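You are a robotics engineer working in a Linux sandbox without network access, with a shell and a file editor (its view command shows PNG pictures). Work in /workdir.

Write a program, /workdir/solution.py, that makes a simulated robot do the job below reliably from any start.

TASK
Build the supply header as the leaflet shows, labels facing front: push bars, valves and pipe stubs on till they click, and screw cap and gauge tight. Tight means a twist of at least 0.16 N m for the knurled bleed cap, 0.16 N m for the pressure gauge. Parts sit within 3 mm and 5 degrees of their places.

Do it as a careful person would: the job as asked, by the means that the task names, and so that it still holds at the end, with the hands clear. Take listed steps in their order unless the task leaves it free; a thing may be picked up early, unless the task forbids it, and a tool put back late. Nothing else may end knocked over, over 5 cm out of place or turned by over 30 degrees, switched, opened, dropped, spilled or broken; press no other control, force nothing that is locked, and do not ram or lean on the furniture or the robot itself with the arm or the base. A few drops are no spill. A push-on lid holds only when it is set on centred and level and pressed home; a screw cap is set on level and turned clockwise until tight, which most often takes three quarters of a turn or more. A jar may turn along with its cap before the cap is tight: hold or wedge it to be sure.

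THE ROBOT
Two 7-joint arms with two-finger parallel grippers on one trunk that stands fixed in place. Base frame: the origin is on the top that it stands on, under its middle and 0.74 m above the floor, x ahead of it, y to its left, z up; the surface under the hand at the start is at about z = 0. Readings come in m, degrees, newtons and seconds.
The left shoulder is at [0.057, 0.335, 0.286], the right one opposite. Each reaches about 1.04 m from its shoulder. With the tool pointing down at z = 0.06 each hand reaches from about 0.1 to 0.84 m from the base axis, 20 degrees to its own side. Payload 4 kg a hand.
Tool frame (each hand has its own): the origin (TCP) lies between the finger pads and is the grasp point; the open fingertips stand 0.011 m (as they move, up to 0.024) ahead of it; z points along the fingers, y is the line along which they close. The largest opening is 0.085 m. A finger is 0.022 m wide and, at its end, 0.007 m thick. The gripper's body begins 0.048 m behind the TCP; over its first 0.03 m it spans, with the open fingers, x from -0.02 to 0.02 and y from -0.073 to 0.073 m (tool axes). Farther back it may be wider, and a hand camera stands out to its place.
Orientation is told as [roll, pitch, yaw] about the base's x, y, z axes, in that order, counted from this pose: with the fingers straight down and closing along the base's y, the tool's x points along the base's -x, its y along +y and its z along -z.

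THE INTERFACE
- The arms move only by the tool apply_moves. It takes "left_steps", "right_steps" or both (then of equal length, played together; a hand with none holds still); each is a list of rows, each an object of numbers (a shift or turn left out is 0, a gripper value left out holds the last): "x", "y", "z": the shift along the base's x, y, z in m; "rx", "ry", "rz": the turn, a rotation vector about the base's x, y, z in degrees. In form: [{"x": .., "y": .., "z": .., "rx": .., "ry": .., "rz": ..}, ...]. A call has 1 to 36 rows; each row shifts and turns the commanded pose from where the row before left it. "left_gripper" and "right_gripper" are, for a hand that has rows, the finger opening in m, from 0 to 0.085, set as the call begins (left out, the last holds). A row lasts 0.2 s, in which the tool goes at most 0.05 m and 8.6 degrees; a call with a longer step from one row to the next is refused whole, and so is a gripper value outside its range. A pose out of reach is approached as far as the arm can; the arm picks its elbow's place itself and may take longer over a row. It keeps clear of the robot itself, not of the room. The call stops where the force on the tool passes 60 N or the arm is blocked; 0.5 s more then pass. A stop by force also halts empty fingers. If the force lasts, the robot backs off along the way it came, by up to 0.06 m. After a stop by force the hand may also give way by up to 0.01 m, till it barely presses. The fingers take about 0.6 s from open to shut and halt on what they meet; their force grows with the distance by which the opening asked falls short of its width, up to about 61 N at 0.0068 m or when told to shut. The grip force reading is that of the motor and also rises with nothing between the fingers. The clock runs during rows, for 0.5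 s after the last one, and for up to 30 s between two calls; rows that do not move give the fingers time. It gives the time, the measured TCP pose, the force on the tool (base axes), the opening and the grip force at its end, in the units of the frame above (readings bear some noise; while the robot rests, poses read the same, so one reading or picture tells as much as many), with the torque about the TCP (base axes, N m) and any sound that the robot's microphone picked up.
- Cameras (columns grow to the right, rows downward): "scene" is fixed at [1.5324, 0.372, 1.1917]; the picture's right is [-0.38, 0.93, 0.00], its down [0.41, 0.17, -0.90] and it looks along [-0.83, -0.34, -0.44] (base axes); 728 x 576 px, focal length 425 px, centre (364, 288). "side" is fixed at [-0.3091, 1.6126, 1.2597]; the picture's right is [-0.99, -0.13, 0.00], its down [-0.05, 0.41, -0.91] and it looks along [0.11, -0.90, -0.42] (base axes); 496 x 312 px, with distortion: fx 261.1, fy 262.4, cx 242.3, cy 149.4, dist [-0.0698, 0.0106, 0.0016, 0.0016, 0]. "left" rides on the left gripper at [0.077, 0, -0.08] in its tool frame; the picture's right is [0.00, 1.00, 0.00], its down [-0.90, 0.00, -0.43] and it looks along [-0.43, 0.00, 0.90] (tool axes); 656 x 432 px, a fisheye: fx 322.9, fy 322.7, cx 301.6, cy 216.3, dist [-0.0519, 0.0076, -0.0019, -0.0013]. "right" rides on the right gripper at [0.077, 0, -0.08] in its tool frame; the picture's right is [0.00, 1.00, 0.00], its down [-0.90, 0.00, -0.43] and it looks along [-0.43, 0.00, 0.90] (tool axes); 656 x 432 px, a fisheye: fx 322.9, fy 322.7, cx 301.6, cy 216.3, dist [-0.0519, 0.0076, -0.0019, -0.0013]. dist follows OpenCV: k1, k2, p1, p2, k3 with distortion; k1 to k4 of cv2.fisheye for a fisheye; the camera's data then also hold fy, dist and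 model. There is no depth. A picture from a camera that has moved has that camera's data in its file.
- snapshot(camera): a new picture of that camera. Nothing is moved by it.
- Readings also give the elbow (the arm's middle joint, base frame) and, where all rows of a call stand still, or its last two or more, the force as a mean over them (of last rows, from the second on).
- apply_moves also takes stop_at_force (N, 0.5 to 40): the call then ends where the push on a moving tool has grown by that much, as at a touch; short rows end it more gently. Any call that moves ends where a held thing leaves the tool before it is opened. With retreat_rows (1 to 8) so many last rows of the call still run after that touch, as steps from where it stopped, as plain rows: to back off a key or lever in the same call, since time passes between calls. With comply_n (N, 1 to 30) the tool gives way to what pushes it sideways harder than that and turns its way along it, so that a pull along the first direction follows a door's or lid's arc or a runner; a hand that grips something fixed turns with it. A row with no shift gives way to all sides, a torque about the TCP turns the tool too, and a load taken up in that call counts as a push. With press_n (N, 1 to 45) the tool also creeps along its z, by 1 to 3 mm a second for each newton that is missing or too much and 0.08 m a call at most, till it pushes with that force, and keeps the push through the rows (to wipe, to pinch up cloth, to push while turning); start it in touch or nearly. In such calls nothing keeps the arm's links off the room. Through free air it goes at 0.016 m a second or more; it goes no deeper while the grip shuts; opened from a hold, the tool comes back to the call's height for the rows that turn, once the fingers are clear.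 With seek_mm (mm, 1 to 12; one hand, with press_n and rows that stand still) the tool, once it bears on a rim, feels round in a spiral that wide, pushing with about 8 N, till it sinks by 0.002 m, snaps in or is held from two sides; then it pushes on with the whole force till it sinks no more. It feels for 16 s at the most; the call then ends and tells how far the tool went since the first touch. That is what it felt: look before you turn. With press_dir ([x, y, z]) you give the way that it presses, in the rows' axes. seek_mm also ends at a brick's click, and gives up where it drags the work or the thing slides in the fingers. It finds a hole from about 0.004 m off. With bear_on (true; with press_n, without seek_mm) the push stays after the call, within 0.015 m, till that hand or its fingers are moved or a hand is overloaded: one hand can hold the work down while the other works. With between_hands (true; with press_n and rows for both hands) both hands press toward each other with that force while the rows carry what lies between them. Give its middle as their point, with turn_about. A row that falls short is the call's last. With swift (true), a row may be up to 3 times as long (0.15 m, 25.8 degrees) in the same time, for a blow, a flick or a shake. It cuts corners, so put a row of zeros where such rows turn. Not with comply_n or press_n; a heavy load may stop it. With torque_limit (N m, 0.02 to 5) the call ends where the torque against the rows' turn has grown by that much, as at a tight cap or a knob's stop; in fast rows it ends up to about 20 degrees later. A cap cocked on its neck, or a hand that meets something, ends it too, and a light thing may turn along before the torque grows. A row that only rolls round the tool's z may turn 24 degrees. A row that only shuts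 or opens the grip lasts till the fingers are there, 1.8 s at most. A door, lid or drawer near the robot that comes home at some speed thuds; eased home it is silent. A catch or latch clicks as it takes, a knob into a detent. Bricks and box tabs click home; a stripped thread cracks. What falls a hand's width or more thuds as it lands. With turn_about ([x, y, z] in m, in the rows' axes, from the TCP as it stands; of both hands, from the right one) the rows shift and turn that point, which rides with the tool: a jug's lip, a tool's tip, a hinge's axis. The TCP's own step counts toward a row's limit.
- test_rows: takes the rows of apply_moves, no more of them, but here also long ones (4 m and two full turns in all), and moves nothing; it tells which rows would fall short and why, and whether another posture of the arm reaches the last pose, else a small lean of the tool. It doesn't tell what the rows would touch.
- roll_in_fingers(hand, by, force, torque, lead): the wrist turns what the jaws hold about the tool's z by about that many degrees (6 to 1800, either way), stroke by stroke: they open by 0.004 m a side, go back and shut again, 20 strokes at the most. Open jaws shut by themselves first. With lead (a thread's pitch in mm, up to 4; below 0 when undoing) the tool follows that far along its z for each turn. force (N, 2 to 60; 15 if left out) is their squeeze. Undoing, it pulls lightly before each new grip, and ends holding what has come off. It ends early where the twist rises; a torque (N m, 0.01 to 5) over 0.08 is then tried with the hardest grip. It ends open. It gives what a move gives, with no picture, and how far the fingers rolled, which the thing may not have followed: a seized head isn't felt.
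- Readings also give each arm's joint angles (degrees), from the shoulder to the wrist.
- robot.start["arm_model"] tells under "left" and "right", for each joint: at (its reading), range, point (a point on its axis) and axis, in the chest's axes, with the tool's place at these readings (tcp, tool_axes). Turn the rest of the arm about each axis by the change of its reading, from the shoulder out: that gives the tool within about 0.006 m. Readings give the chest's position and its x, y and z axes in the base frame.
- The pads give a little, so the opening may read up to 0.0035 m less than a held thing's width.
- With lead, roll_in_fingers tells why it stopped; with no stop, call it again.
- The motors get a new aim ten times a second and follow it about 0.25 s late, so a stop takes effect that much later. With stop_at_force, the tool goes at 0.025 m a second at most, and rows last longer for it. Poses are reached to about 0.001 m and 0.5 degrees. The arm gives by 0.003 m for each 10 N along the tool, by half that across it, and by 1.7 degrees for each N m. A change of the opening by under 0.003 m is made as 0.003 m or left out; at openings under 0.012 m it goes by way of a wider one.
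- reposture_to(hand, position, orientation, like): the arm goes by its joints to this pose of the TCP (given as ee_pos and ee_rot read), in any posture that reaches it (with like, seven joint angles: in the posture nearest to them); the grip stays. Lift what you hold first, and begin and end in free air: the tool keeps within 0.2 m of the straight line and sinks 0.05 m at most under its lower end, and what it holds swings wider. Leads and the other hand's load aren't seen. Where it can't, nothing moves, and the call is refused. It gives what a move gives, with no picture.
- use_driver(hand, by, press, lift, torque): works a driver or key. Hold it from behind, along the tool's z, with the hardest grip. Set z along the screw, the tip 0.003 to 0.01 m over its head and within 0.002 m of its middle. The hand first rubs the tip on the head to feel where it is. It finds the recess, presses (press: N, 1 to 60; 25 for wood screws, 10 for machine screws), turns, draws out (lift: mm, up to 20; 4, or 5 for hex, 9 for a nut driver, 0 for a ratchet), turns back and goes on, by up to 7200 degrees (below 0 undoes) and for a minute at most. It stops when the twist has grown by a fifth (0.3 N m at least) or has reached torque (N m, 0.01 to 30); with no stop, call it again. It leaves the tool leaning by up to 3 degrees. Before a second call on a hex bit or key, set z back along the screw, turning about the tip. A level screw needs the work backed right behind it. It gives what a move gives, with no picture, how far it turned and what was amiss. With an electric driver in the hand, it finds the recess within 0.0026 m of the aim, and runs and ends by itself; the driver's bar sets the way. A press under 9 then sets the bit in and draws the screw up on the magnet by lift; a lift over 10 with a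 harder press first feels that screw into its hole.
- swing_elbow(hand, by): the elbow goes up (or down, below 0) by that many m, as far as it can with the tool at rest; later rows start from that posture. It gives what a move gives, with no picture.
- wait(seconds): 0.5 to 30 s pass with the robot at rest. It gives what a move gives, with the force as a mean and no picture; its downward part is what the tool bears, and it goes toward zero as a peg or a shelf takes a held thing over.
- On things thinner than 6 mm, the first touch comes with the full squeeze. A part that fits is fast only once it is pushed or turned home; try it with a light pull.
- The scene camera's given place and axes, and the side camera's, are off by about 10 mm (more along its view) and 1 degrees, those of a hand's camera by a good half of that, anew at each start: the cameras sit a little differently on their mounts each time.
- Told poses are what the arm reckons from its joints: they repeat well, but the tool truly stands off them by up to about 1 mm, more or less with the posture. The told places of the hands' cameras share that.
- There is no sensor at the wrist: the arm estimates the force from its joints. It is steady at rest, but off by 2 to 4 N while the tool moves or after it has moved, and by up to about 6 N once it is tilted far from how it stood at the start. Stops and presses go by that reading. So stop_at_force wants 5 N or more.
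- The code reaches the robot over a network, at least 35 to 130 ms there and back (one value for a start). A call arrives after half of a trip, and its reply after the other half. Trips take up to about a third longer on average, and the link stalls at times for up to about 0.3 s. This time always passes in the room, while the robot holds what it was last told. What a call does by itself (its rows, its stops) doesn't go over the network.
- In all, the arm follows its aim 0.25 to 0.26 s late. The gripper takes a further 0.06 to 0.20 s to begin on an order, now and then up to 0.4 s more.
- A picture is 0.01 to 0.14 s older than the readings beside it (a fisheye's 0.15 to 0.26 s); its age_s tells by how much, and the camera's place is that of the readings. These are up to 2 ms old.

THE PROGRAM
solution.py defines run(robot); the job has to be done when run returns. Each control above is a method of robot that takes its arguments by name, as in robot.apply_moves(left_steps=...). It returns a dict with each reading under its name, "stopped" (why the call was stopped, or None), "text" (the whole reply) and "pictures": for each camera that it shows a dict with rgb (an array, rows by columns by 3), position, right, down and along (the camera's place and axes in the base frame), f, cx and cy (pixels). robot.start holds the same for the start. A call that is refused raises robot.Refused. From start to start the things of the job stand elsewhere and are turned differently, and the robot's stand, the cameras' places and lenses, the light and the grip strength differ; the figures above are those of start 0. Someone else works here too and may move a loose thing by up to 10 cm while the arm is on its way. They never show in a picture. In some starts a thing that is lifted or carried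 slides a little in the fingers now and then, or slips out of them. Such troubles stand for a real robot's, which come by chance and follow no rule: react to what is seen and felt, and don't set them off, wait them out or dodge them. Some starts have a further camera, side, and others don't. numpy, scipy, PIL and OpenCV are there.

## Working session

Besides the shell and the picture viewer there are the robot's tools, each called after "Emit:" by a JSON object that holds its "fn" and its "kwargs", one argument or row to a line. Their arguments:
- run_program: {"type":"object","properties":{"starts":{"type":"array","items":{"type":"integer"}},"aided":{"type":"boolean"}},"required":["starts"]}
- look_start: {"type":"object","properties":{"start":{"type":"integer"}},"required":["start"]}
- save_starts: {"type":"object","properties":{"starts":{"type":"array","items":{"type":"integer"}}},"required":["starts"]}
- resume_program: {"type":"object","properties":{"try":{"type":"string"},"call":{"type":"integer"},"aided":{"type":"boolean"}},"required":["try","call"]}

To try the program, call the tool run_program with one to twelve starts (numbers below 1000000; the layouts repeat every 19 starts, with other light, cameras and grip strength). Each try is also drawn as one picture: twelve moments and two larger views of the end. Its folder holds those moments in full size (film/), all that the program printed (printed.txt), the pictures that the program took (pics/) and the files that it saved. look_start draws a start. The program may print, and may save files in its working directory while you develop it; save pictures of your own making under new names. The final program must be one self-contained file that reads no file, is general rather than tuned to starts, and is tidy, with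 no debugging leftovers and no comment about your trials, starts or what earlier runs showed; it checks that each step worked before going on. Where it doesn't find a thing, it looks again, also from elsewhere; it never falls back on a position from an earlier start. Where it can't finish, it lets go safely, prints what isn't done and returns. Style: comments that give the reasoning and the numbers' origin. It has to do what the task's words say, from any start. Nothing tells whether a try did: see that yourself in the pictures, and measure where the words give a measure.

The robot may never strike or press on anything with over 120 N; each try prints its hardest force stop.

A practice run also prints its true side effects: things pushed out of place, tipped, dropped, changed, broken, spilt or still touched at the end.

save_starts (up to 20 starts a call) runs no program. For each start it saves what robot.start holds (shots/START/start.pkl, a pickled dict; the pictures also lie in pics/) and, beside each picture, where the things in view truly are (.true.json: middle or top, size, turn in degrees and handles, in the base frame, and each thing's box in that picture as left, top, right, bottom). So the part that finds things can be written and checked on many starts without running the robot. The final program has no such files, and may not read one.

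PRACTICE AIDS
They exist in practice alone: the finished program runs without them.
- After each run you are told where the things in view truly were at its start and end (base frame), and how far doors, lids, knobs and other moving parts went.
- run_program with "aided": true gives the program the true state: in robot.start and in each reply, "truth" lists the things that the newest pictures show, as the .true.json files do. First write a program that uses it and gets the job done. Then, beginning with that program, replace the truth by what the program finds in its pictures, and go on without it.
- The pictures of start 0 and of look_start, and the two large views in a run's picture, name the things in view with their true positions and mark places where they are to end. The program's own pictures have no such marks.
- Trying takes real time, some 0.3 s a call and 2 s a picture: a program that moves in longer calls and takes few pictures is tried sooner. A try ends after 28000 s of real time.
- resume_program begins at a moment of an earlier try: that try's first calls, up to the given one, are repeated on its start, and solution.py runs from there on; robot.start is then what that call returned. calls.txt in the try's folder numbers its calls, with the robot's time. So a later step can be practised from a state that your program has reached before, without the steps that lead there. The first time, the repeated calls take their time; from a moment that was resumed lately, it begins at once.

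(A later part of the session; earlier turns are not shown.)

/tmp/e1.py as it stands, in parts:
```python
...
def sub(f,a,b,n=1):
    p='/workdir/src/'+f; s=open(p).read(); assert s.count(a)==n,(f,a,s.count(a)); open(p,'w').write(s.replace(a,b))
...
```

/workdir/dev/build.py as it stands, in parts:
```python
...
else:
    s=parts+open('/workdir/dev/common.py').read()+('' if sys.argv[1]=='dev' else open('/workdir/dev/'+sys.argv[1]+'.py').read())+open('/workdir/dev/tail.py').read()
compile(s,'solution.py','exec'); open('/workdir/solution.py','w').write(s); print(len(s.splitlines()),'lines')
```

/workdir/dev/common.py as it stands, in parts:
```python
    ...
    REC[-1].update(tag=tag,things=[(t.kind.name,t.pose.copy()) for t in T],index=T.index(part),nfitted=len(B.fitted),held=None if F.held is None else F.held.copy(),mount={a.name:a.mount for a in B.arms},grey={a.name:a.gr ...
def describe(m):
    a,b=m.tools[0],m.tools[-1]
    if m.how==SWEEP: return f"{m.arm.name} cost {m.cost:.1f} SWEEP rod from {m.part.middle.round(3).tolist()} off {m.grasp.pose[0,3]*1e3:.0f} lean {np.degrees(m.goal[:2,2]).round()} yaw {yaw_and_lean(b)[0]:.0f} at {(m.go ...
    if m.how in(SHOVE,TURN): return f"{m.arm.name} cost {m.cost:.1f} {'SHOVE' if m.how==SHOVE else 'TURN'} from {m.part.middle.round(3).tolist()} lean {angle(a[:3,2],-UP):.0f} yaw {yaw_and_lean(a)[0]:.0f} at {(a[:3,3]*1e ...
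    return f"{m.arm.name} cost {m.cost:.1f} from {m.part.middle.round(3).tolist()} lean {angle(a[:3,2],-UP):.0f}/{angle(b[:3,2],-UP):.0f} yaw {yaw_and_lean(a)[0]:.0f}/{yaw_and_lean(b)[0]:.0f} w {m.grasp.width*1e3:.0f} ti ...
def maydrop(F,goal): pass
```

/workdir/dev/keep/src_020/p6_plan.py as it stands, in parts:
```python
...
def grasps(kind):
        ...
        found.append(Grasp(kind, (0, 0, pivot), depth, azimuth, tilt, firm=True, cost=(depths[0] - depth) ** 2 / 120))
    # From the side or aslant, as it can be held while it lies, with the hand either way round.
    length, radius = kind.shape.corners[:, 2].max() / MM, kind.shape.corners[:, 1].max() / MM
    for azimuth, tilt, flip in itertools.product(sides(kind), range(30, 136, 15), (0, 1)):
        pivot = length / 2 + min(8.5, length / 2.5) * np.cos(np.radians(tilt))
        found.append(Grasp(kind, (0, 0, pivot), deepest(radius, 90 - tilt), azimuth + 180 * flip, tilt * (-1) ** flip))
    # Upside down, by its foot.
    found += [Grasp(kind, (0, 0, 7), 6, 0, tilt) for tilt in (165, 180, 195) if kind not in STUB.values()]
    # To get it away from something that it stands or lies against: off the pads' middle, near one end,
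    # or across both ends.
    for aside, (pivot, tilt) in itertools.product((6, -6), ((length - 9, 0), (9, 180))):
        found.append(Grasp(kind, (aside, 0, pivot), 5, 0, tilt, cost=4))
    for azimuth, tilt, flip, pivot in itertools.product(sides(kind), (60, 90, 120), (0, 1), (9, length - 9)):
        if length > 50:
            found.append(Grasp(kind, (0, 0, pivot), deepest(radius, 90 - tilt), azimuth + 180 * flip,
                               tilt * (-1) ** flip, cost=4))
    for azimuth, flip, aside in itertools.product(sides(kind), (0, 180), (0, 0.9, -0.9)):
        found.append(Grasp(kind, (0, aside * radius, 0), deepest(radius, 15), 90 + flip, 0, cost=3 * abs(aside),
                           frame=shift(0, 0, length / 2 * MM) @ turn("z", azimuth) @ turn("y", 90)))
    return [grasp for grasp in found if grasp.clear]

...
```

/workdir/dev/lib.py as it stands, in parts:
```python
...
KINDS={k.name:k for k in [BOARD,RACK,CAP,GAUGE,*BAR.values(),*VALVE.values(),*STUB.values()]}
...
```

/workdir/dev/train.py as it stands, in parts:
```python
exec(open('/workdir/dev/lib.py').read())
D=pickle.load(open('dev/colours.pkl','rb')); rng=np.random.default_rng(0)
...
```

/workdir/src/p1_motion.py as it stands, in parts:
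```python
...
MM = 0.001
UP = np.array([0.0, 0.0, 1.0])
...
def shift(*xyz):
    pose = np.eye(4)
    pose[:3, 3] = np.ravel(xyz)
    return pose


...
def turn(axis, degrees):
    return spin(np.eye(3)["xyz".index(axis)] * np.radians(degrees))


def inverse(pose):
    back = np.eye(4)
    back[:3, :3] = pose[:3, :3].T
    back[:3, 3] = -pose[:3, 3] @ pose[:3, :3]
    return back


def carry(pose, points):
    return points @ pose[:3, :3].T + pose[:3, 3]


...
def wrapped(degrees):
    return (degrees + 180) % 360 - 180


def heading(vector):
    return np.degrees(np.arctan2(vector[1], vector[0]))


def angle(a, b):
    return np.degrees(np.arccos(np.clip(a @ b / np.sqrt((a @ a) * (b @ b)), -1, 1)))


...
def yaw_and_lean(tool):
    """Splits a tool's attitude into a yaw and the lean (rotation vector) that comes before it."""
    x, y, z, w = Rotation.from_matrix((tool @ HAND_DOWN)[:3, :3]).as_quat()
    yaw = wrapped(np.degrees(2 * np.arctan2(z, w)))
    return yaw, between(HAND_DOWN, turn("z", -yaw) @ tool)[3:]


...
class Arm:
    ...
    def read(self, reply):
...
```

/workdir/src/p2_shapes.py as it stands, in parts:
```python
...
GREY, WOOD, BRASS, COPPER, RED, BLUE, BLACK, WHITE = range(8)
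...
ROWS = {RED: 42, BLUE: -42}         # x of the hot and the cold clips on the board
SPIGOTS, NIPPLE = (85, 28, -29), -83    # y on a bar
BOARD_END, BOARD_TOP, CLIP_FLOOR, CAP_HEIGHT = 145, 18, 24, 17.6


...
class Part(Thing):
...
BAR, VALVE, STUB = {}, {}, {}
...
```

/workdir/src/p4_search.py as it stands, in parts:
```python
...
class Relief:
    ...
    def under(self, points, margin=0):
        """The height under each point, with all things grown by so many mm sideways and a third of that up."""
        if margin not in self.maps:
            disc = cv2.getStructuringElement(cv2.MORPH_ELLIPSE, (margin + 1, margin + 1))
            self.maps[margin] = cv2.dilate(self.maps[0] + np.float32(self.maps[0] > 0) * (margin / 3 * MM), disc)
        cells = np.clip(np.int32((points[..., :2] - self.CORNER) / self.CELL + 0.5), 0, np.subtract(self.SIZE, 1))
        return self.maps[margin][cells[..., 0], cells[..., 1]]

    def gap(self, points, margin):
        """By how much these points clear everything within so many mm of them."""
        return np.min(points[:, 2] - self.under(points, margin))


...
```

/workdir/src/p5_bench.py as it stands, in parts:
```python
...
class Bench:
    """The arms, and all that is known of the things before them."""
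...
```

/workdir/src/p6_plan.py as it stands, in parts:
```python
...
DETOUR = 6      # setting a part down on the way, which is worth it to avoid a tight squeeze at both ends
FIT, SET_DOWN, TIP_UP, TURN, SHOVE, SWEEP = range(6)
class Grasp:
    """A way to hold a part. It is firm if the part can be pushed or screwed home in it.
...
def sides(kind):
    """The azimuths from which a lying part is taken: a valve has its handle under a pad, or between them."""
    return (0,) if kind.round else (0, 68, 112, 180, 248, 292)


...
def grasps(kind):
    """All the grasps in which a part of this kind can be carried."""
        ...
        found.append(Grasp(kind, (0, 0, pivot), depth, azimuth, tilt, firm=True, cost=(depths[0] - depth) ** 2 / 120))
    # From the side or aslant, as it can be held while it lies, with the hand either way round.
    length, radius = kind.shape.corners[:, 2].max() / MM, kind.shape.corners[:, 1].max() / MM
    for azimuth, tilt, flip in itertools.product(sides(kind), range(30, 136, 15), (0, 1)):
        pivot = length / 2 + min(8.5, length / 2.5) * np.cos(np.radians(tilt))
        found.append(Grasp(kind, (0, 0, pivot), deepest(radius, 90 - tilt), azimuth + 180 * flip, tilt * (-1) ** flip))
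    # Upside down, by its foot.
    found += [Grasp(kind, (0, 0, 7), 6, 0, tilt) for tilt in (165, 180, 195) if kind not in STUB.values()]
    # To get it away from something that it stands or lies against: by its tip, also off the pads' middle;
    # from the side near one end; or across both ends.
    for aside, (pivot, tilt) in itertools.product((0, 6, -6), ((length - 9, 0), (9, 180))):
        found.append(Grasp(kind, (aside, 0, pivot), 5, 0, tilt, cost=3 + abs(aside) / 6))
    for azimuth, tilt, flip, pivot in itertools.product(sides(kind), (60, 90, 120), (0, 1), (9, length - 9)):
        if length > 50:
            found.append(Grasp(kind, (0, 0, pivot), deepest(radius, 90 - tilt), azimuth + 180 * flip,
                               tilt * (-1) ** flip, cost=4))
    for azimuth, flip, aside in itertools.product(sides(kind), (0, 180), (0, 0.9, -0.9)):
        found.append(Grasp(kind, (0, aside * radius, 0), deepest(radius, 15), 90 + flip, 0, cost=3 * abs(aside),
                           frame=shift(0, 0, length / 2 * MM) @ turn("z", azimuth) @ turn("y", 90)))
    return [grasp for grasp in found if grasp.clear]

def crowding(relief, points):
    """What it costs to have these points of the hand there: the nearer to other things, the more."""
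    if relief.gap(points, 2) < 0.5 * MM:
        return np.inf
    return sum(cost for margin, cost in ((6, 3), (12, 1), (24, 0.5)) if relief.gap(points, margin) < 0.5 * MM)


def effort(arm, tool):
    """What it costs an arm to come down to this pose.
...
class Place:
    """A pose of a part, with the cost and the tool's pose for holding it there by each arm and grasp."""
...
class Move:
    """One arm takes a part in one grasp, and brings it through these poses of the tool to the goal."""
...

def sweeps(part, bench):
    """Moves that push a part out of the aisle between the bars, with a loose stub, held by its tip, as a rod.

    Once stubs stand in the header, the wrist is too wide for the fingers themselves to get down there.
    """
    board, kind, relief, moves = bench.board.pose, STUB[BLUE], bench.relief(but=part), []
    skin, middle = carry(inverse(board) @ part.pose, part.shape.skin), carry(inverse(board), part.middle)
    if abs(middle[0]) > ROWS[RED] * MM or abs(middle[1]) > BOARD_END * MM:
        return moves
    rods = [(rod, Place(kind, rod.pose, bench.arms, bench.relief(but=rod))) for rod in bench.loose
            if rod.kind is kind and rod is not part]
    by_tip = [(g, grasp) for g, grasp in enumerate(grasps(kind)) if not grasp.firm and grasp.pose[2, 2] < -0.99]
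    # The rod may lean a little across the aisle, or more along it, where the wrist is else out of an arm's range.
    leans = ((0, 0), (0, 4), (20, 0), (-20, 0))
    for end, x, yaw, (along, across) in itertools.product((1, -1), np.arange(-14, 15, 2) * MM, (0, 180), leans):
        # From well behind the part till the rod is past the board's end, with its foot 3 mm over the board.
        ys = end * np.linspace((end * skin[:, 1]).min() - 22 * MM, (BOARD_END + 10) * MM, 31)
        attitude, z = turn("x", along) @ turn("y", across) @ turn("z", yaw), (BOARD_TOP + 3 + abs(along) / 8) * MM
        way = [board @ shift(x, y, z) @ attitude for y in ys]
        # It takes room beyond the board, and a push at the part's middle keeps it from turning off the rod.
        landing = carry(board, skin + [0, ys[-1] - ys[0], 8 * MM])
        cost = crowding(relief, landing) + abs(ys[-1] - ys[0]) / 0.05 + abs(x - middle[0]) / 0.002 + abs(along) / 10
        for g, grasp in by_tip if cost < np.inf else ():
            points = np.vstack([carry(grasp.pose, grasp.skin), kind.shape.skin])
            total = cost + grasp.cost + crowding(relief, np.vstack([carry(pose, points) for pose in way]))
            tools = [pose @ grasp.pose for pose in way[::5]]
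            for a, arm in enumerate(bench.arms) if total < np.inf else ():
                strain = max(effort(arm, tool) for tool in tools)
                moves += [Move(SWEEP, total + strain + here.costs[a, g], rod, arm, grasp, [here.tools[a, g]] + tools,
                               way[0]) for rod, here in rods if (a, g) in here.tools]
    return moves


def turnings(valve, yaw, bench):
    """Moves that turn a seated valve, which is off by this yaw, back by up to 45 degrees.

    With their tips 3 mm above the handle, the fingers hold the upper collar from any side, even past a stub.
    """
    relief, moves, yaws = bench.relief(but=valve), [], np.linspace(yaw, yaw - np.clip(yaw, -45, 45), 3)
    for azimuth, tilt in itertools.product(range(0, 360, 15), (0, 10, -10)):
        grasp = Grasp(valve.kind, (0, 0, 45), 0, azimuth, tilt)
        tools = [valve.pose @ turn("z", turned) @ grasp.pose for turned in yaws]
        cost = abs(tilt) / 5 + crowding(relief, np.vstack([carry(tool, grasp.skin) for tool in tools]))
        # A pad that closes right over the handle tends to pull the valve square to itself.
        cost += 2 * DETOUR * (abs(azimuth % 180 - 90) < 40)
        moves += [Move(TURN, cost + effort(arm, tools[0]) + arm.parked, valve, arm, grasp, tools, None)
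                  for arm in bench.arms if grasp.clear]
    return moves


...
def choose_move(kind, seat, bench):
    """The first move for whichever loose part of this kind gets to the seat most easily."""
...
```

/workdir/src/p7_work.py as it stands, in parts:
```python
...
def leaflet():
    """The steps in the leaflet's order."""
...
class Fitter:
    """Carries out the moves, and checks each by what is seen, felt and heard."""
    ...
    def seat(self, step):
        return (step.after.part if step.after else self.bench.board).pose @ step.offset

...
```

```bash
cd /workdir; sed -n 60,200p dev/lib.py; ls runs/021_start215 runs/021_start215/* | head -30; ls runs/*/found.pkl | wc -l; ls shots | head -40; ls shots/0 shots/0/pics 2>/dev/null
```

```text
    rec=pickle.load(open(folder+'/rec.pkl','rb'))
    class Rb: start=rec[0]['start']
    arms={k:Arm(Rb,k) for k in('right','left')}; V=[]
    files=sorted((f for f in glob.glob(folder+'/pics/*.png') if '/000_' not in f),key=lambda f:int(f.split('/')[-1].split('_')[0])); es=[e for e in rec[1:] if 'pic' in e]
    for e,f in zip(es,files):
        a=arms[e['hand']]; a.read(e['reply']); assert e['hand'] in f
        v=View(dict(e['pic'],rgb=cv2.imread(f)[...,::-1]),a); v.n=e['n']; v.truth=e['truth']; V.append(v)
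    return V,arms,rec[0]['truth'],rec
KINDS={k.name:k for k in [BOARD,RACK,CAP,GAUGE,*BAR.values(),*VALVE.values(),*STUB.values()]}
def loadany(f):
    V,arms,T,rec=loadrec(f) if int(f[5:8])>11 else (*loadsurvey(int(f[-3:])),0)
    d=pickle.load(open(f+'/found.pkl','rb'))
    for k,a in arms.items(): a.mount=d['mount'][k]; a.grey=d['grey'][k]
    for v in V: v.place()
    return V,arms,T,[Part(KINDS[n],p) for n,p in d['parts'] if n in KINDS]
def truerack(T):
    S=[t for t in T if 'stub' in t['name']]; return shift(*np.mean([t['centre'][:2] for t in S],0),0)@turn('z',S[0]['yaw']+90)
def trueparts(T,found):
    out=[p for p in found if p.kind is BOARD]
    for t in T:
        k=kindof(t['name'])
        if t['tilt']<5: out.append(Part(k,shift(*t['centre'][:2],0)@turn('z',t['yaw']+90)@k.rests[0]))
        else: out+=[p for p in found if p.kind is k and np.linalg.norm(p.middle-t['centre'])<.004]
    return out
def errors(*a): return ''
def loadbench(f):
    V,arms,T,found=loadany(f); rec=pickle.load(open(f+'/rec.pkl','rb'))
    class Rb: start=rec[0]['start']
    B=Bench(Rb); B.board=found[0]; B.loose=found[1:]; B.clutter=pickle.load(open(f+'/found.pkl','rb'))['H']
    return B,V,T
def loadat(folder,tag=None,k=-1,rec=None):
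    "bench as noted at a tagged snapshot"
    rec=rec or pickle.load(open(folder+'/rec.pkl','rb'))
    class Rb: start=rec[0]['start']
    files=sorted((f for f in glob.glob(folder+'/pics/*.png') if '/000_' not in f),key=lambda f:int(f.split('/')[-1].split('_')[0])); es=[e for e in rec[1:] if 'pic' in e]
    out=[]
    for e,f in zip(es,files):
        if 'tag' in e and (tag is None or e['tag']==tag): out.append((e,f))
    def make(e,f):
        B=Bench(Rb); T=[Part(KINDS[n],p) for n,p in e['things']]; B.board=T[0]; B.fitted=T[1:1+e['nfitted']]; B.loose=T[1+e['nfitted']:]
        for a in B.arms: a.mount=e['mount'][a.name]; a.grey=e['grey'][a.name]; a.read(e['reply'])
        a=B.arms[e['hand']=='left']; v=View(dict(e['pic'],rgb=cv2.imread(f)[...,::-1]),a); v.truth=e['truth']; v.n=e['n']; v.file=f
        return B,v,T[e['index']],e
    return (make(*x) for x in out) if k is None else make(*out[k])
def viewsof(folder,lo,hi,B):
    rec=pickle.load(open(folder+'/rec.pkl','rb')); V=[]
    files=sorted((f for f in glob.glob(folder+'/pics/*.png') if '/000_' not in f),key=lambda f:int(f.split('/')[-1].split('_')[0])); es=[e for e in rec[1:] if 'pic' in e]
    for e,f in zip(es,files):
        if lo<=e['reply']['time']<=hi:
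            a=B.arms[e['hand']=='left']; a.read(e['reply']); v=View(dict(e['pic'],rgb=cv2.imread(f)[...,::-1]),a); v.truth=e['truth']; v.n=e['n']; V.append(v)
    return V
def heightmap(R,y,name,marks=(),w=.42):
    H=R.maps[0]; i0,j0=np.int32((np.array([0,y-w])-R.CORNER)/R.CELL); i1,j1=np.int32((np.array([.62,y+w])-R.CORNER)/R.CELL)
    im=cv2.applyColorMap(np.uint8(np.clip(np.sqrt(H[i0:i1,j0:j1]/.28),0,1)*255),cv2.COLORMAP_JET)[::-1,::-1]; im=cv2.resize(im,None,fx=2,fy=2,interpolation=0)
    for p in marks: cv2.circle(im,(int((y+w-p[1])/.001),int((.62-p[0])/.001)),1,(255,255,255),-1)
    if name: cv2.imwrite(name,im)
    return im
def surveyat(run,st,t):
    "bench, views and seats of the first survey at or after t"
    f=f'runs/{run}_start{st}'; rec=pickle.load(open(f+'/rec.pkl','rb'))
    es=[e for e in rec[1:] if e.get('tag')=='survey']; k=next(i for i,e in enumerate(es) if e['reply']['time']>=t-3)
    B,v,p,e=loadat(f,'survey',k,rec); pics=[x for x in rec[1:] if 'pic' in x]; i=[j for j,x in enumerate(pics) if x is e][0]; j=i
    while j>0 and 'tag' not in pics[j-1] and i-j<13: j-=1
    V=viewsof(f,pics[j]['reply']['time'],e['reply']['time'],B)
    return B,V,[(KINDS[n],s) for n,s in e['seats']],e
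def finalviews(folder,lo=0,hi=10**9,arms=None,opening=.085):
    "views of a run of the final build (no rec.pkl)"
    arms=arms or {k:FakeArm(k,np.zeros(6)) for k in('left','right')}; V=[]
    C=CAMERA.copy(); C[:3,:3]=Rotation.from_matrix(np.transpose([[0,1,0],[-.9,0,-.43],[-.43,0,.9]])/[1,.9974,.9974]).as_matrix()
    for f in sorted(glob.glob(folder+'/pics/*.json'),key=lambda f:int(f.split('/')[-1].split('_')[0])):
        n,h=f.split('/')[-1][:-5].split('_'); n=int(n)
        if h not in arms or not lo<=n<=hi: continue
        p=json.load(open(f)); p['rgb']=cv2.imread(f[:-4]+'png')[...,::-1]
        T=shift(p['position']); T[:3,:3]=Rotation.from_matrix(np.transpose([p['right'],p['down'],p['along']])).as_matrix()
        a=arms[h]; a.pose=T@inverse(C); a.opening=opening; v=View(p,a); v.n=n; V.append(v)
    return V
runs/021_start215/calls.txt
runs/021_start215/film.png
runs/021_start215/log.txt
runs/021_start215/printed.txt
runs/021_start215/rec.pkl
runs/021_start215/solution.py
runs/021_start215/trace.txt

runs/021_start215:
calls.txt
film.png
log.txt
printed.txt
rec.pkl
solution.py
trace.txt
21
0
1
10
11
12
13
14
15
16
17
18
19
2
20
21
22
25
26
3
38
4
40
5
6
7
8
9
shots/0:
pics
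start.pkl

shots/0/pics:
000_left.json
000_left.png
000_left.true.json
000_right.json
000_right.png
000_right.true.json
000_scene.json
000_scene.png
000_scene.true.json
000_side.json
000_side.png
000_side.true.json
```

```bash
cd /workdir; cat >> dev/lib.py <<'E'
def barebench(f):
    "no pictures needed"
    rec=pickle.load(open(f+'/rec.pkl','rb')); d=pickle.load(open(f+'/found.pkl','rb'))
    class Rb: start=rec[0]['start']
    B=Bench(Rb); found=[Part(KINDS[n],p) for n,p in d['parts'] if n in KINDS]; B.board=found[0]; B.loose=found[1:]; B.clutter=d['H']
    return B
E
cat > /tmp/e30.py <<'E'
exec(open('/tmp/e1.py').read().split('# --- motion')[0])
s=open('/workdir/src/p6_plan.py').read()
a=s.index('def sweeps('); b=s.index('def turnings(')
new='''def sweeps(part, bench):
    """Moves that push a part along the aisle between the bars, with a loose stub as a rod.

    Once stubs stand in the header, the wrist is too wide for the fingers to get down there, except at the
    nipples' end. The part goes up to the clips, which may catch it, or on over the board's end.
    """
    board, kind, relief, moves = bench.board.pose, STUB[BLUE], bench.relief(but=part), []
    skin, middle = carry(inverse(board) @ part.pose, part.shape.skin), carry(inverse(board), part.middle)
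    if abs(middle[0]) > ROWS[RED] * MM or abs(middle[1]) > BOARD_END * MM:
        return moves
    rods = [(rod, Place(kind, rod.pose, bench.arms, bench.relief(but=rod))) for rod in bench.loose
            if rod.kind is kind and rod is not part]
    holds = [(g, grasp, np.vstack([carry(grasp.pose, grasp.skin), kind.shape.skin]))
             for g, grasp in enumerate(grasps(kind)) if grasp.firm]
    for end, off_board in itertools.product((1, -1), (False, True)):
        rear, front = np.sort(end * skin[:, 1])[[0, -1]]
        length = (BOARD_END + 5) * MM - rear if off_board else (CLIPS_BEGIN - 2) * MM - front
        there = board @ shift(0, end * length, 0) @ inverse(board) @ part.pose
        if length < 0.01 or off_board and relief.gap(carry(there, part.shape.skin), 2) < -2 * MM:
            continue
        cost = min(Place(part.kind, there, bench.arms, relief).costs.min(), 2 * DETOUR) + DETOUR * (end > 0)
        # The rod comes down 12 mm behind the part, with its foot 8 mm over the board. A push at the part's middle
        # keeps it from turning off the rod. Leaning along the aisle brings the wrist into an arm's range.
        ys = end * (rear - 7.5 * MM + np.linspace(-12 * MM, length, 21))
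        lines = [x for x in np.arange(-8, 9, 2) * MM if skin[:, 0].min() + 2 * MM < x < skin[:, 0].max() - 2 * MM]
        for x, yaw, lean in itertools.product(lines, (0, 180), (0, 15, -15, 25, -25)):
            way = [board @ shift(x, y, (BOARD_TOP + 8) * MM) @ turn("x", lean) @ turn("z", yaw) for y in ys]
            for g, grasp, points in holds:
                tools = [pose @ grasp.pose for pose in way[::4]]
                strains = [max(effort(arm, tool) for tool in tools) for arm in bench.arms]
                if min(strains) < np.inf:
                    total = (cost + abs(x - middle[0]) / 0.003 + (angle(tools[0][:3, 2], -UP) / 20) ** 2
                             + crowding(relief, np.vstack([carry(pose, points) for pose in way])))
                    moves += [Move(SWEEP, total + strains[a] + here.costs[a, g], rod, arm, grasp,
                                   [here.tools[a, g]] + tools, way[0])
                              for a, arm in enumerate(bench.arms) for rod, here in rods if (a, g) in here.tools]
    return moves


'''
open('/workdir/src/p6_plan.py','w').write(s[:a]+new+s[b:])
sub('p6_plan.py','''    # To get it away from something that it stands or lies against: by its tip, also off the pads' middle;
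    # from the side near one end; or across both ends.
    for aside, (pivot, tilt) in itertools.product((0, 6, -6), ((length - 9, 0), (9, 180))):
        found.append(Grasp(kind, (aside, 0, pivot), 5, 0, tilt, cost=3 + abs(aside) / 6))
''','''    # To get it away from something that it stands or lies against: off the pads' middle, near one end,
    # or across both ends.
    for aside, (pivot, tilt) in itertools.product((6, -6), ((length - 9, 0), (9, 180))):
        found.append(Grasp(kind, (aside, 0, pivot), 5, 0, tilt, cost=4))
''')
sub('p2_shapes.py','BOARD_END, BOARD_TOP, CLIP_FLOOR, CAP_HEIGHT = 145, 18, 24, 17.6\n','CLIPS_BEGIN, BOARD_END = 90, 145        # y on the board\nBOARD_TOP, CLIP_FLOOR, CAP_HEIGHT = 18, 24, 17.6\n')
E
python3 /tmp/e30.py
cat > /tmp/x2.py <<'E'
# planner on synthetic aisle scenes (valves)
exec(open('/workdir/dev/lib.py').read())
src=open('/workdir/dev/common.py').read(); exec(src[src.index('def describe'):src.index('def maydrop')])
def scene(f,n):
    B=barebench(f); F=Fitter.__new__(Fitter); F.bench=B; F.steps=leaflet()
    for s in F.steps[:n]:
        p=[p for p in B.loose if p.kind is s.kind][0]; p.pose=F.seat(s); s.part=p; B.loose.remove(p); B.fitted.append(p)
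    return F,B
rng=np.random.default_rng(int(sys.argv[1]))
for f in sys.argv[2:]:
  for n in (10,11,12):
    F,B=scene(f,n); s=F.steps[n]; p=[p for p in B.loose if p.kind is s.kind][0]
    while 1:
        x,y,yaw=rng.uniform(-20,20),rng.uniform(-60,110),rng.uniform(-30,30)+180*rng.integers(2)
        p.pose=B.board.pose@shift(x*MM,y*MM,18*MM)@turn('z',yaw)@s.kind.rests[rng.integers(1,3)]
        if np.abs(carry(inverse(B.board.pose),p.corners)[:,0]).max()<(29 if y<60 else 23.6)*MM: break
    for k in range(3):
        t0=time.time(); m=None
        try: m=choose_move(s.kind,F.seat(s),B); d=describe(m)
        except Trouble as e: d=str(e)
        q=carry(inverse(B.board.pose),p.middle)*1e3
        print(f[-3:] if k==0 else '   ',round(B.board.pose[1,3],2),n,np.round([*q[:2],yaw]),d[:150],'cpu',round(time.time()-t0),flush=True)
        if m is None or m.how!=SWEEP: break
        dd=(m.tools[-1]-m.tools[1])[:3,3]; p.pose=shift(dd*(1-.012/np.linalg.norm(dd)))@p.pose
        if abs(carry(inverse(B.board.pose),p.middle)[1])>.15: p.pose[2,3]-=.018
E
nproc; ls -d runs/*/found.pkl | sed 's#/found.pkl##' | tr '\n' ' '; ls runs/*/found.pkl | while read f; do ls $(dirname $f)/rec.pkl; done 2>&1 | grep -c rec.pkl
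```

```text
2
runs/011_start101 runs/013_start114 runs/013_start115 runs/013_start116 runs/013_start117 runs/013_start118 runs/013_start119 runs/013_start120 runs/013_start121 runs/013_start122 runs/013_start123 runs/013_start124 runs/014_start118 runs/015_start130 runs/016_start133 runs/016_start145 runs/016_start146 runs/016_start147 runs/016_start148 runs/016_start150 runs/016_start151 21
```

```bash
cd /workdir; export OMP_NUM_THREADS=1 OPENBLAS_NUM_THREADS=1; (timeout 560 python3 /tmp/x2.py 1 runs/013_start114 runs/013_start116 runs/013_start118 runs/013_start120 runs/016_start147 > /tmp/xa.txt 2>&1 &  timeout 560 python3 /tmp/x2.py 2 runs/013_start115 runs/013_start117 runs/013_start119 runs/013_start121 runs/016_start145 > /tmp/xb.txt 2>&1; wait); cat /tmp/xa.txt /tmp/xb.txt | sed 's/rod from \[[^]]*\] off 0//' | cut -c1-170
```

```text
114 0.3 10 [  2. -55. 195.] right cost 4.3 SWEEP  lean [ 0. -0.] yaw -180 at [265. 295.  26.] by [   0. -137.   -0.] cpu 18
    0.3 10 [   2. -180.  195.] left cost 9.0 from [0.14, 0.51, 0.027] lean 30/30 yaw -177/-163 w 27 tip 34 seat cpu 1
114 0.3 11 [ 10. -12.  -1.] right cost 9.9 SWEEP  lean [  0. -15.] yaw -180 at [265. 335.  26.] by [   0. -177.   -0.] cpu 17
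    0.3 11 [  10. -177.   -1.] left cost 7.0 from [0.14, 0.51, 0.027] lean 30/30 yaw 166/-180 w 27 tip 24 seat cpu 0
114 0.3 12 [  6. -18. 196.] right cost 8.7 SWEEP  lean [  0. -15.] yaw -180 at [265. 330.  26.] by [   0. -172.   -0.] cpu 18
    0.3 12 [   6. -178.  196.] right cost 24.2 from [0.271, 0.123, 0.012] lean 0/0 yaw -74/120 w 36 tip 27 to [0.34, 0.09, 0.01] up 0 cpu 11
116 0.4 10 [ -5.  -6. 191.] left cost 12.4 SWEEP rod from [0.155, 0.119, 0.04] off -1 lean [-0.  0.] yaw 180 at [261. 344.  26.] by [  0. 198.  -0.] cpu 16
    0.4 10 [ -5. 180. 191.] left cost 6.6 from [0.123, 0.68, 0.027] lean 15/15 yaw -152/-163 w 27 tip 33 seat cpu 1
116 0.4 11 [ -4. -59. 166.] right cost 23.0 SWEEP  lean [ -0. -15.] yaw 180 at [265. 292.  26.] by [  0. 129.  -0.] cpu 14
    0.4 11 [ -4.  58. 166.] left cost 10.2 SWEEP rod from [0.155, 0.119, 0.04] off -1 lean [-0.  0.] yaw 180 at [257. 409.  26.] by [  0. 132.  -0.] cpu 15
    0.4 11 [ -4. 178. 166.] left cost 4.2 from [0.123, 0.68, 0.027] lean 15/15 yaw -6/-17 w 27 tip 22 seat cpu 0
116 0.4 12 [ 6. 13. 22.] left cost 15.5 SWEEP rod from [0.155, 0.119, 0.04] off -1 lean [-0.  0.] yaw 180 at [261. 362.  26.] by [  0. 180.  -0.] cpu 17
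    0.4 12 [  6. 181.  22.] left cost 22.8 from [0.271, 0.58, 0.012] lean 15/15 yaw -68/0 w 36 tip 27 to [0.26, 0.67, 0.01] up 0 cpu 12
118 0.3 10 [ -5.  12. 190.] left cost 6.6 SWEEP rod from [0.094, 0.122, 0.04] off -1 lean [-0.  0.] yaw 180 at [262. 359.  26.] by [  -0. -201.    0.] cpu 18
    0.3 10 [  -5. -178.  190.] left cost 6.5 from [0.177, 0.616, 0.027] lean 15/15 yaw 158/163 w 27 tip 33 seat cpu 1
118 0.3 11 [ -2.   3. -23.] right cost 6.2 SWEEP  lean [ -0. -15.] yaw 180 at [264. 350.  26.] by [  -0. -193.    0.] cpu 18
    0.3 11 [  -2. -178.  -23.] left cost 5.5 from [0.177, 0.616, 0.027] lean 15/15 yaw 175/180 w 27 tip 33 seat cpu 0
118 0.3 12 [  0.  73. 168.] right cost 6.9 SWEEP  lean [ -0. -15.] yaw 180 at [266. 421.  26.] by [  -0. -263.    0.] cpu 16
    0.3 12 [   0. -178.  168.] right cost 22.8 from [0.266, 0.122, 0.012] lean 0/0 yaw -102/-150 w 36 tip 27 to [0.25, 0.04, 0.01] up 0 cpu 11
120 0.1 10 [  1. -35.  28.] left cost 2.6 SWEEP  lean [0. 0.] yaw -180 at [268. 117.  26.] by [   0. -159.    0.] cpu 20
    0.1 10 [   1. -181.   28.] left cost 8.5 from [0.214, 0.299, 0.027] lean 30/30 yaw -171/-163 w 27 tip 34 seat cpu 1
120 0.1 11 [  1.  -7. 174.] left cost 2.6 SWEEP  lean [0. 0.] yaw -180 at [265. 140.  26.] by [   0. -182.    0.] cpu 20
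    0.1 11 [   1. -178.  174.] left cost 6.8 from [0.177, 0.382, 0.027] lean 30/30 yaw -179/-180 w 27 tip 24 seat cpu 0
120 0.1 12 [  6.   5. 173.] left cost 3.6 SWEEP  lean [0. 0.] yaw -180 at [267. 152.  26.] by [   0. -194.    0.] cpu 20
    0.1 12 [   6. -178.  173.] left cost 21.1 from [0.271, -0.077, 0.012] lean 0/0 yaw 83/150 w 36 tip 27 to [0.42, -0.17, 0.01] up 0 cpu 11
147 0.4 10 [ -5.  21. -22.] left cost 10.4 SWEEP rod from [0.082, 0.151, 0.04] off -1 lean [-0. -0.] yaw -180 at [261. 469.  26.] by [   0. -211.   -0.] cpu 17
    0.4 10 [  -5. -178.  -22.] left cost 6.5 from [0.145, 0.587, 0.027] lean 15/15 yaw -156/-163 w 27 tip 33 seat cpu 1
147 0.4 11 [  2.   6. 197.] right cost 10.2 SWEEP  lean [  0. -24.] yaw -180 at [265. 456.  26.] by [   0. -198.   -0.] cpu 16
    0.4 11 [   2. -180.  197.] left cost 4.2 from [0.145, 0.587, 0.027] lean 15/15 yaw -10/-17 w 27 tip 22 seat cpu 0
147 0.4 12 [  2.  72. 182.] left cost 11.7 SWEEP rod from [0.082, 0.151, 0.04] off -1 lean [-0. -0.] yaw -180 at [261. 519.  26.] by [   0. -261.   -0.] cpu 16
    0.4 12 [   2. -177.  182.] right cost 22.7 from [0.267, 0.223, 0.012] lean 0/0 yaw -88/-120 w 36 tip 27 to [0.24, 0.07, 0.01] up 0 cpu 10
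115 0.4 10 [-9. 52.  4.] left cost 9.2 SWEEP rod from [0.107, 0.135, 0.04] off -1 lean [ 0. -0.] yaw -180 at [261. 499.  26.] by [   1. -242.   -0.] cpu 16
    0.4 10 [  -9. -178.    4.] left cost 6.5 from [0.228, 0.599, 0.027] lean 15/15 yaw -148/-163 w 27 tip 33 seat cpu 1
115 0.4 11 [-3. 54. -5.] left cost 8.0 SWEEP rod from [0.107, 0.135, 0.04] off -1 lean [ 0. -0.] yaw -180 at [261. 502.  26.] by [   1. -244.   -0.] cpu 16
    0.4 11 [  -3. -178.   -5.] left cost 5.6 from [0.117, 0.585, 0.027] lean 15/15 yaw 163/-163 w 27 tip 33 seat cpu 0
115 0.4 12 [ 1. 41. 22.] left cost 9.1 SWEEP rod from [0.107, 0.135, 0.04] off -1 lean [ 0. -0.] yaw -180 at [261. 492.  26.] by [   1. -234.   -0.] cpu 18
    0.4 12 [   1. -181.   22.] right cost 17.0 from [0.266, 0.219, 0.012] lean 45/45 yaw -68/128 w 36 tip 29 to [0.43, 0.12, 0.0] up 1 cpu 11
117 0.3 10 [ 8. -2.  1.] right cost 8.5 SWEEP  lean [ -0. -15.] yaw 180 at [267. 344.  26.] by [  -0. -187.    0.] cpu 19
    0.3 10 [   8. -177.    1.] left cost 6.5 from [0.167, 0.61, 0.027] lean 15/15 yaw 151/163 w 27 tip 33 seat cpu 1
117 0.3 11 [ 4. 70. -6.] right cost 7.9 SWEEP  lean [ -0. -15.] yaw 180 at [267. 417.  26.] by [  -0. -260.    0.] cpu 17
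    0.3 11 [   4. -178.   -6.] left cost 5.5 from [0.167, 0.61, 0.027] lean 15/15 yaw 168/180 w 27 tip 33 seat cpu 0
117 0.3 12 [-0. 45.  0.] right cost 7.2 SWEEP  lean [ -0. -15.] yaw 180 at [265. 391.  26.] by [  -0. -234.    0.] cpu 18
    0.3 12 [  -0. -177.    0.] left cost 17.2 from [0.264, 0.122, 0.012] lean 30/60 yaw 90/172 w 36 tip 28 to [0.41, -0.0, 0.0] up 1 cpu 11
119 0.4 10 [ -7. -52. 173.] right cost 26.5 SWEEP  lean [ -0. -15.] yaw 180 at [263. 300.  26.] by [  0. 123.  -0.] cpu 15
    0.4 10 [ -7.  59. 173.] left cost 9.1 SWEEP rod from [0.203, 0.1, 0.04] off -1 lean [0. 0.] yaw 180 at [257. 411.  26.] by [  0. 130.  -0.] cpu 15
    0.4 10 [ -7. 178. 173.] left cost 6.5 from [0.143, 0.663, 0.027] lean 15/15 yaw -149/-163 w 27 tip 33 seat cpu 1
119 0.4 11 [  1. -59. 159.] right cost 24.9 SWEEP  lean [ -0. -15.] yaw 180 at [265. 293.  26.] by [  0. 128.  -0.] cpu 15
    0.4 11 [  1.  57. 159.] left cost 11.0 SWEEP  lean [ 0. 15.] yaw 180 at [261. 409.  26.] by [  0. 133.  -0.] cpu 14
    0.4 11 [  1. 178. 159.] left cost 4.2 from [0.143, 0.663, 0.027] lean 15/15 yaw -3/-17 w 27 tip 22 seat cpu 0
119 0.4 12 [-2. -9.  7.] left cost 13.6 SWEEP rod from [0.203, 0.1, 0.04] off -1 lean [ 0. 15.] yaw 179 at [259. 343.  26.] by [  0. 198.  -0.] cpu 16
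    0.4 12 [ -2. 178.   7.] left cost 22.3 from [0.263, 0.577, 0.012] lean 0/0 yaw -83/-60 w 36 tip 27 to [0.28, 0.68, 0.01] up 0 cpu 11
121 0.3 10 [ -2.  54. 204.] left cost 12.3 SWEEP rod from [0.196, 0.001, 0.04] off -1 lean [-0.  0.] yaw 180 at [258. 306.  26.] by [  0. 136.  -0.] cpu 13
    0.3 10 [ -2. 178. 204.] left cost 7.3 from [0.245, 0.534, 0.027] lean 15/15 yaw 172/180 w 27 tip 38 seat cpu 1
121 0.3 11 [  9. -27. 183.] left cost 16.8 SWEEP rod from [0.196, 0.001, 0.04] off -1 lean [-0.  0.] yaw 180 at [262. 225.  26.] by [  0. 217.  -0.] cpu 15
    0.3 11 [  9. 178. 183.] left cost 17.1 from [0.275, 0.478, 0.012] lean 45/45 yaw -87/-82 w 36 tip 29 to [0.41, 0.56, 0.0] up 1 cpu 20
121 0.3 12 [  6.   1. 192.] left cost 15.9 SWEEP rod from [0.196, 0.001, 0.04] off -1 lean [-0.  0.] yaw 180 at [262. 252.  26.] by [  0. 191.  -0.] cpu 15
    0.3 12 [  6. 180. 192.] left cost 16.1 from [0.272, 0.48, 0.012] lean 45/45 yaw -78/-52 w 36 tip 29 to [0.37, 0.58, 0.0] up 1 cpu 11
145 0.3 10 [-1. 40.  8.] right cost 7.3 SWEEP  lean [  0. -15.] yaw -180 at [262. 388.  26.] by [   0. -230.    0.] cpu 18
    0.3 10 [  -1. -178.    8.] left cost 6.7 from [0.132, 0.559, 0.027] lean 15/15 yaw -172/-180 w 27 tip 33 seat cpu 1
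145 0.3 11 [  1.  55. 180.] right cost 7.4 SWEEP  lean [  0. -15.] yaw -180 at [264. 402.  26.] by [   0. -244.    0.] cpu 16
    0.3 11 [   1. -177.  180.] left cost 24.3 from [0.265, 0.124, 0.012] lean 0/0 yaw 90/120 w 36 tip 27 to [0.47, -0.02, 0.01] up 0 cpu 22
145 0.3 12 [ -3.  42. 209.] right cost 7.3 SWEEP  lean [  0. -15.] yaw -180 at [262. 393.  26.] by [   0. -235.    0.] cpu 16
    0.3 12 [  -3. -181.  209.] left cost 24.2 from [0.262, 0.12, 0.012] lean 0/0 yaw 119/120 w 36 tip 27 to [0.45, -0.04, 0.01] up 0 cpu 10
```

```bash
cd /workdir; export OMP_NUM_THREADS=1 OPENBLAS_NUM_THREADS=1; python3 - <<'E'
s=open('/tmp/x2.py').read()
a=s.index('    while 1:'); b=s.index('    for k in range(3):')
s=s[:a]+'''    while 1:
        x,y,yaw=rng.uniform(-20,20),rng.uniform(-85,-62),rng.uniform(-30,30)+180*rng.integers(2)
        p.pose=B.board.pose@shift(x*MM,y*MM,18*MM)@turn('z',yaw)@s.kind.rests[rng.integers(1,3)]
        c=carry(inverse(B.board.pose),p.shape.skin@p.pose[:3,:3].T+p.pose[:3,3])*1e3; out=c[np.abs(c[:,0])>23.6]
        if np.abs(c[:,0]).max()<29 and len(out) and -99<out[:,1].min()<-94: break
'''+s[b:].replace('range(3)','range(1)')
open('/tmp/x3.py','w').write(s)
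E
(timeout 560 python3 /tmp/x3.py 1 runs/013_start114 runs/013_start116 runs/013_start120 runs/016_start147 > /tmp/xa.txt 2>&1 &  timeout 560 python3 /tmp/x3.py 2 runs/013_start115 runs/013_start117 runs/013_start121 runs/011_start101 runs/013_start122 > /tmp/xb.txt 2>&1; wait); cat /tmp/xa.txt /tmp/xb.txt | sed 's/rod from \[[^]]*\] off -\?[01]//' | cut -c1-150
```

```text
114 0.3 10 [ 10. -79.  -1.] right cost 6.7 SWEEP  lean [ 0. -0.] yaw -180 at [265. 269.  26.] by [   0. -111.   -0.] cpu 17
114 0.3 11 [  2. -76. 197.] right cost 4.3 SWEEP  lean [ 0. -0.] yaw -180 at [265. 275.  26.] by [   0. -116.   -0.] cpu 17
114 0.3 12 [ -8. -73.  -8.] right cost 6.2 SWEEP  lean [ 0. -0.] yaw -180 at [263. 277.  26.] by [   0. -118.   -0.] cpu 16
116 0.4 10 [  2. -77. 202.] right cost 21.8 SHOVE from [0.267, 0.322, 0.03] lean 0 yaw 0 at [267. 274.  51.] by [ 0. 34.  0.] cpu 12
116 0.4 11 [ -5. -82. 177.] right cost 27.6 from [0.26, 0.317, 0.03] lean 0/0 yaw -3/-150 w 54 tip 27 to [0.33, 0.2, 0.01] up 0 cpu 11
116 0.4 12 [  5. -77.  19.] right cost 5.0 SWEEP  lean [ -0. -15.] yaw 180 at [267. 372.  26.] by [  -0. -116.    0.] cpu 16
120 0.1 10 [ -6. -74. 169.] left cost 3.6 SWEEP  lean [0. 0.] yaw -180 at [264.  76.  26.] by [   0. -118.    0.] cpu 18
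120 0.1 11 [ -7. -85. -17.] left cost 4.4 SWEEP  lean [0. 0.] yaw -180 at [264.  63.  26.] by [   0. -105.    0.] cpu 17
120 0.1 12 [  6. -72.  16.] left cost 3.7 SWEEP  lean [0. 0.] yaw -180 at [268.  78.  26.] by [   0. -120.    0.] cpu 18
147 0.4 10 [ -7. -83. 174.] right cost 7.4 SWEEP  lean [  0. -15.] yaw 0 at [263. 364.  26.] by [   0. -107.   -0.] cpu 15
147 0.4 11 [  9. -84.   1.] right cost 7.4 SWEEP  lean [  0. -15.] yaw -180 at [267. 363.  26.] by [   0. -105.   -0.] cpu 15
147 0.4 12 [ -3. -80. 151.] right cost 6.1 SWEEP  lean [  0. -15.] yaw 0 at [263. 367.  26.] by [   0. -110.   -0.] cpu 14
115 0.4 10 [  9. -81. 183.] right cost 32.4 from [0.274, 0.32, 0.03] lean 0/0 yaw -177/-60 w 54 tip 27 to [0.4, 0.17, 0.01] up 0 cpu 12
115 0.4 11 [  9. -83. 178.] right cost 6.2 SWEEP  lean [  0. -15.] yaw -180 at [267. 365.  26.] by [   0. -107.   -0.] cpu 16
115 0.4 12 [ -9. -69. 178.] right cost 30.2 from [0.257, 0.331, 0.03] lean 0/0 yaw 178/-60 w 54 tip 27 to [0.36, 0.17, 0.01] up 0 cpu 11
117 0.3 10 [  1. -76. 159.] right cost 3.6 SWEEP  lean [-0.  0.] yaw 180 at [265. 273.  26.] by [  -0. -117.    0.] cpu 17
117 0.3 11 [ -6. -74.  -2.] right cost 4.5 SWEEP  lean [-0.  0.] yaw 180 at [263. 272.  26.] by [  -0. -115.    0.] cpu 16
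117 0.3 12 [  2. -74.  16.] right cost 3.5 SWEEP  lean [-0.  0.] yaw 180 at [267. 275.  26.] by [  -0. -119.    0.] cpu 16
121 0.3 10 [ -7. -84.  -9.] left cost 13.7 SWEEP  lean [-0.  0.] yaw 180 at [262. 167.  26.] by [  0. 275.  -0.] cpu 16
121 0.3 11 [ -0. -75. -22.] left cost 13.8 SWEEP  lean [-0.  0.] yaw 180 at [262. 178.  26.] by [  0. 265.  -0.] cpu 15
121 0.3 12 [  2. -78.  29.] left cost 14.9 SWEEP  lean [-0.  0.] yaw 180 at [262. 175.  26.] by [  0. 267.  -0.] cpu 14
Traceback (most recent call last):
  File "/tmp/x3.py", line 12, in <module>
    F,B=scene(f,n); s=F.steps[n]; p=[p for p in B.loose if p.kind is s.kind][0]
        ~~~~~^^^^^
  File "/tmp/x3.py", line 5, in scene
    B=barebench(f); F=Fitter.__new__(Fitter); F.bench=B; F.steps=leaflet()
  File "<string>", line 138, in barebench
FileNotFoundError: [Errno 2] No such file or directory: 'runs/011_start101/rec.pkl'
```

```bash
cd /workdir; export OMP_NUM_THREADS=1 OPENBLAS_NUM_THREADS=1; cat > /tmp/x4.py <<'E'
exec(open('/tmp/x2.py').read().split('rng=')[0])
F,B=scene('runs/013_start120',11); s=F.steps[11]; p=[p for p in B.loose if p.kind is s.kind][0]; R=B.relief(but=p); Bi=inverse(B.board.pose)
for y in (-60,-68,-76,-84):
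  for yaw in (0,180,10,190):
    row=[]
    for x in range(-10,11,4):
        p.pose=B.board.pose@shift(x*MM,y*MM,18*MM)@turn('z',yaw)@s.kind.rests[1]
        pl=Place(s.kind,p.pose,B.arms,R); c=pl.costs.min(); row.append('%4.0f'%c if c<np.inf else '   -')
    print(y,yaw,' '.join(row))
p.pose=B.board.pose@shift(2*MM,-70*MM,18*MM)@s.kind.rests[1]
pose=p.pose@turn('z',min((wrapped(heading(p.pose[2])-side) for side in sides(s.kind)),key=abs))
for g in grasps(s.kind):
    t=pose@g.pose
    if g.width>.05 and abs(t[2,1])<.1 and t[2,2]<-.45:
        q=carry(t,g.skin); d=q[:,2]-R.under(q,2); bad=d<.0005
        print((carry(Bi,t[:3,3])*1e3).round(),round(yaw_and_lean(t)[0]),round(angle(t[:3,2],-UP)),bad.sum(),[(a*1e3).round().tolist() for a in carry(Bi,q[bad])[::max(1,bad.sum()//4)]])
E
python3 /tmp/x4.py
```

```text
-60 0    -    -    -    -    -    -
-60 180    -    -    -    -    -    -
-60 10    -    -    -    -    -    -
-60 190    -    -    -    -    -    -
-68 0    -    5    -    -    5    -
-68 180    5    -    -    5    -    -
-68 10    -    -    -    -    5    5
-68 190    -    -    -    5    5    -
-76 0    -    5    -    -    5    -
-76 180    5    -    -    5    -    -
-76 10    -    -    5    -    -    5
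-76 190    -    5    -    -    5    -
-84 0    -    5    -    -    5    -
-84 180    5    -    -    5    -    -
-84 10    -    -    5    -    -    5
-84 190    -    5    -    -    5    -
[  6. -70.  43.] -180 0 2 [[22.0, -31.0, 98.0], [22.0, -29.0, 86.0]]
[ -6. -70.  43.] -180 0 4 [[-22.0, -90.0, 85.0], [-21.0, -92.0, 82.0], [-22.0, -75.0, 90.0], [-22.0, -90.0, 90.0]]
[ 18. -70.  43.] -180 0 80 [[24.0, -103.0, 26.0], [18.0, -30.0, 45.0], [29.0, -37.0, 59.0], [34.0, -31.0, 98.0]]
[  6. -70.  43.] 0 0 2 [[22.0, -31.0, 98.0], [22.0, -29.0, 86.0]]
[ -6. -70.  43.] 0 0 6 [[-22.0, -90.0, 85.0], [-21.0, -92.0, 82.0], [-19.0, -90.0, 90.0], [-22.0, -90.0, 90.0], [-22.0, -83.0, 90.0], [-22.0, -73.0, 90.0]]
[ 18. -70.  43.] 0 0 87 [[29.0, -37.0, 64.0], [22.0, -37.0, 26.0], [29.0, -111.0, 26.0], [32.0, -40.0, 68.0], [29.0, -97.0, 23.0]]
[ -2. -70.  40.] -180 44 95 [[-21.0, -103.0, 44.0], [-32.0, -10.0, 50.0], [-29.0, -31.0, 90.0], [-33.0, -41.0, 95.0], [4.0, -38.0, 18.0]]
[-11. -70.  32.] -180 44 166 [[-33.0, -103.0, 39.0], [-61.0, -83.0, 59.0], [-37.0, -21.0, 39.0], [-45.0, -37.0, 90.0], [3.0, -39.0, 17.0]]
[  6. -70.  48.] -180 44 79 [[23.0, -103.0, 40.0], [-34.0, -90.0, 68.0], [-35.0, -16.0, 87.0], [-30.0, -90.0, 79.0], [28.0, -36.0, 41.0]]
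[ -2. -70.  40.] 0 44 95 [[18.0, -30.0, 35.0], [-47.0, -20.0, 65.0], [-29.0, -95.0, 90.0], [-58.0, -81.0, 75.0], [4.0, -104.0, 18.0]]
[-11. -70.  32.] 0 44 158 [[-0.0, -37.0, 18.0], [-55.0, -37.0, 105.0], [-29.0, -90.0, 73.0], [-55.0, -81.0, 77.0], [-5.0, -102.0, 9.0]]
[  6. -70.  48.] 0 44 83 [[20.0, -37.0, 50.0], [-34.0, -29.0, 68.0], [-55.0, -74.0, 85.0], [-51.0, -37.0, 85.0], [28.0, -97.0, 41.0]]
```

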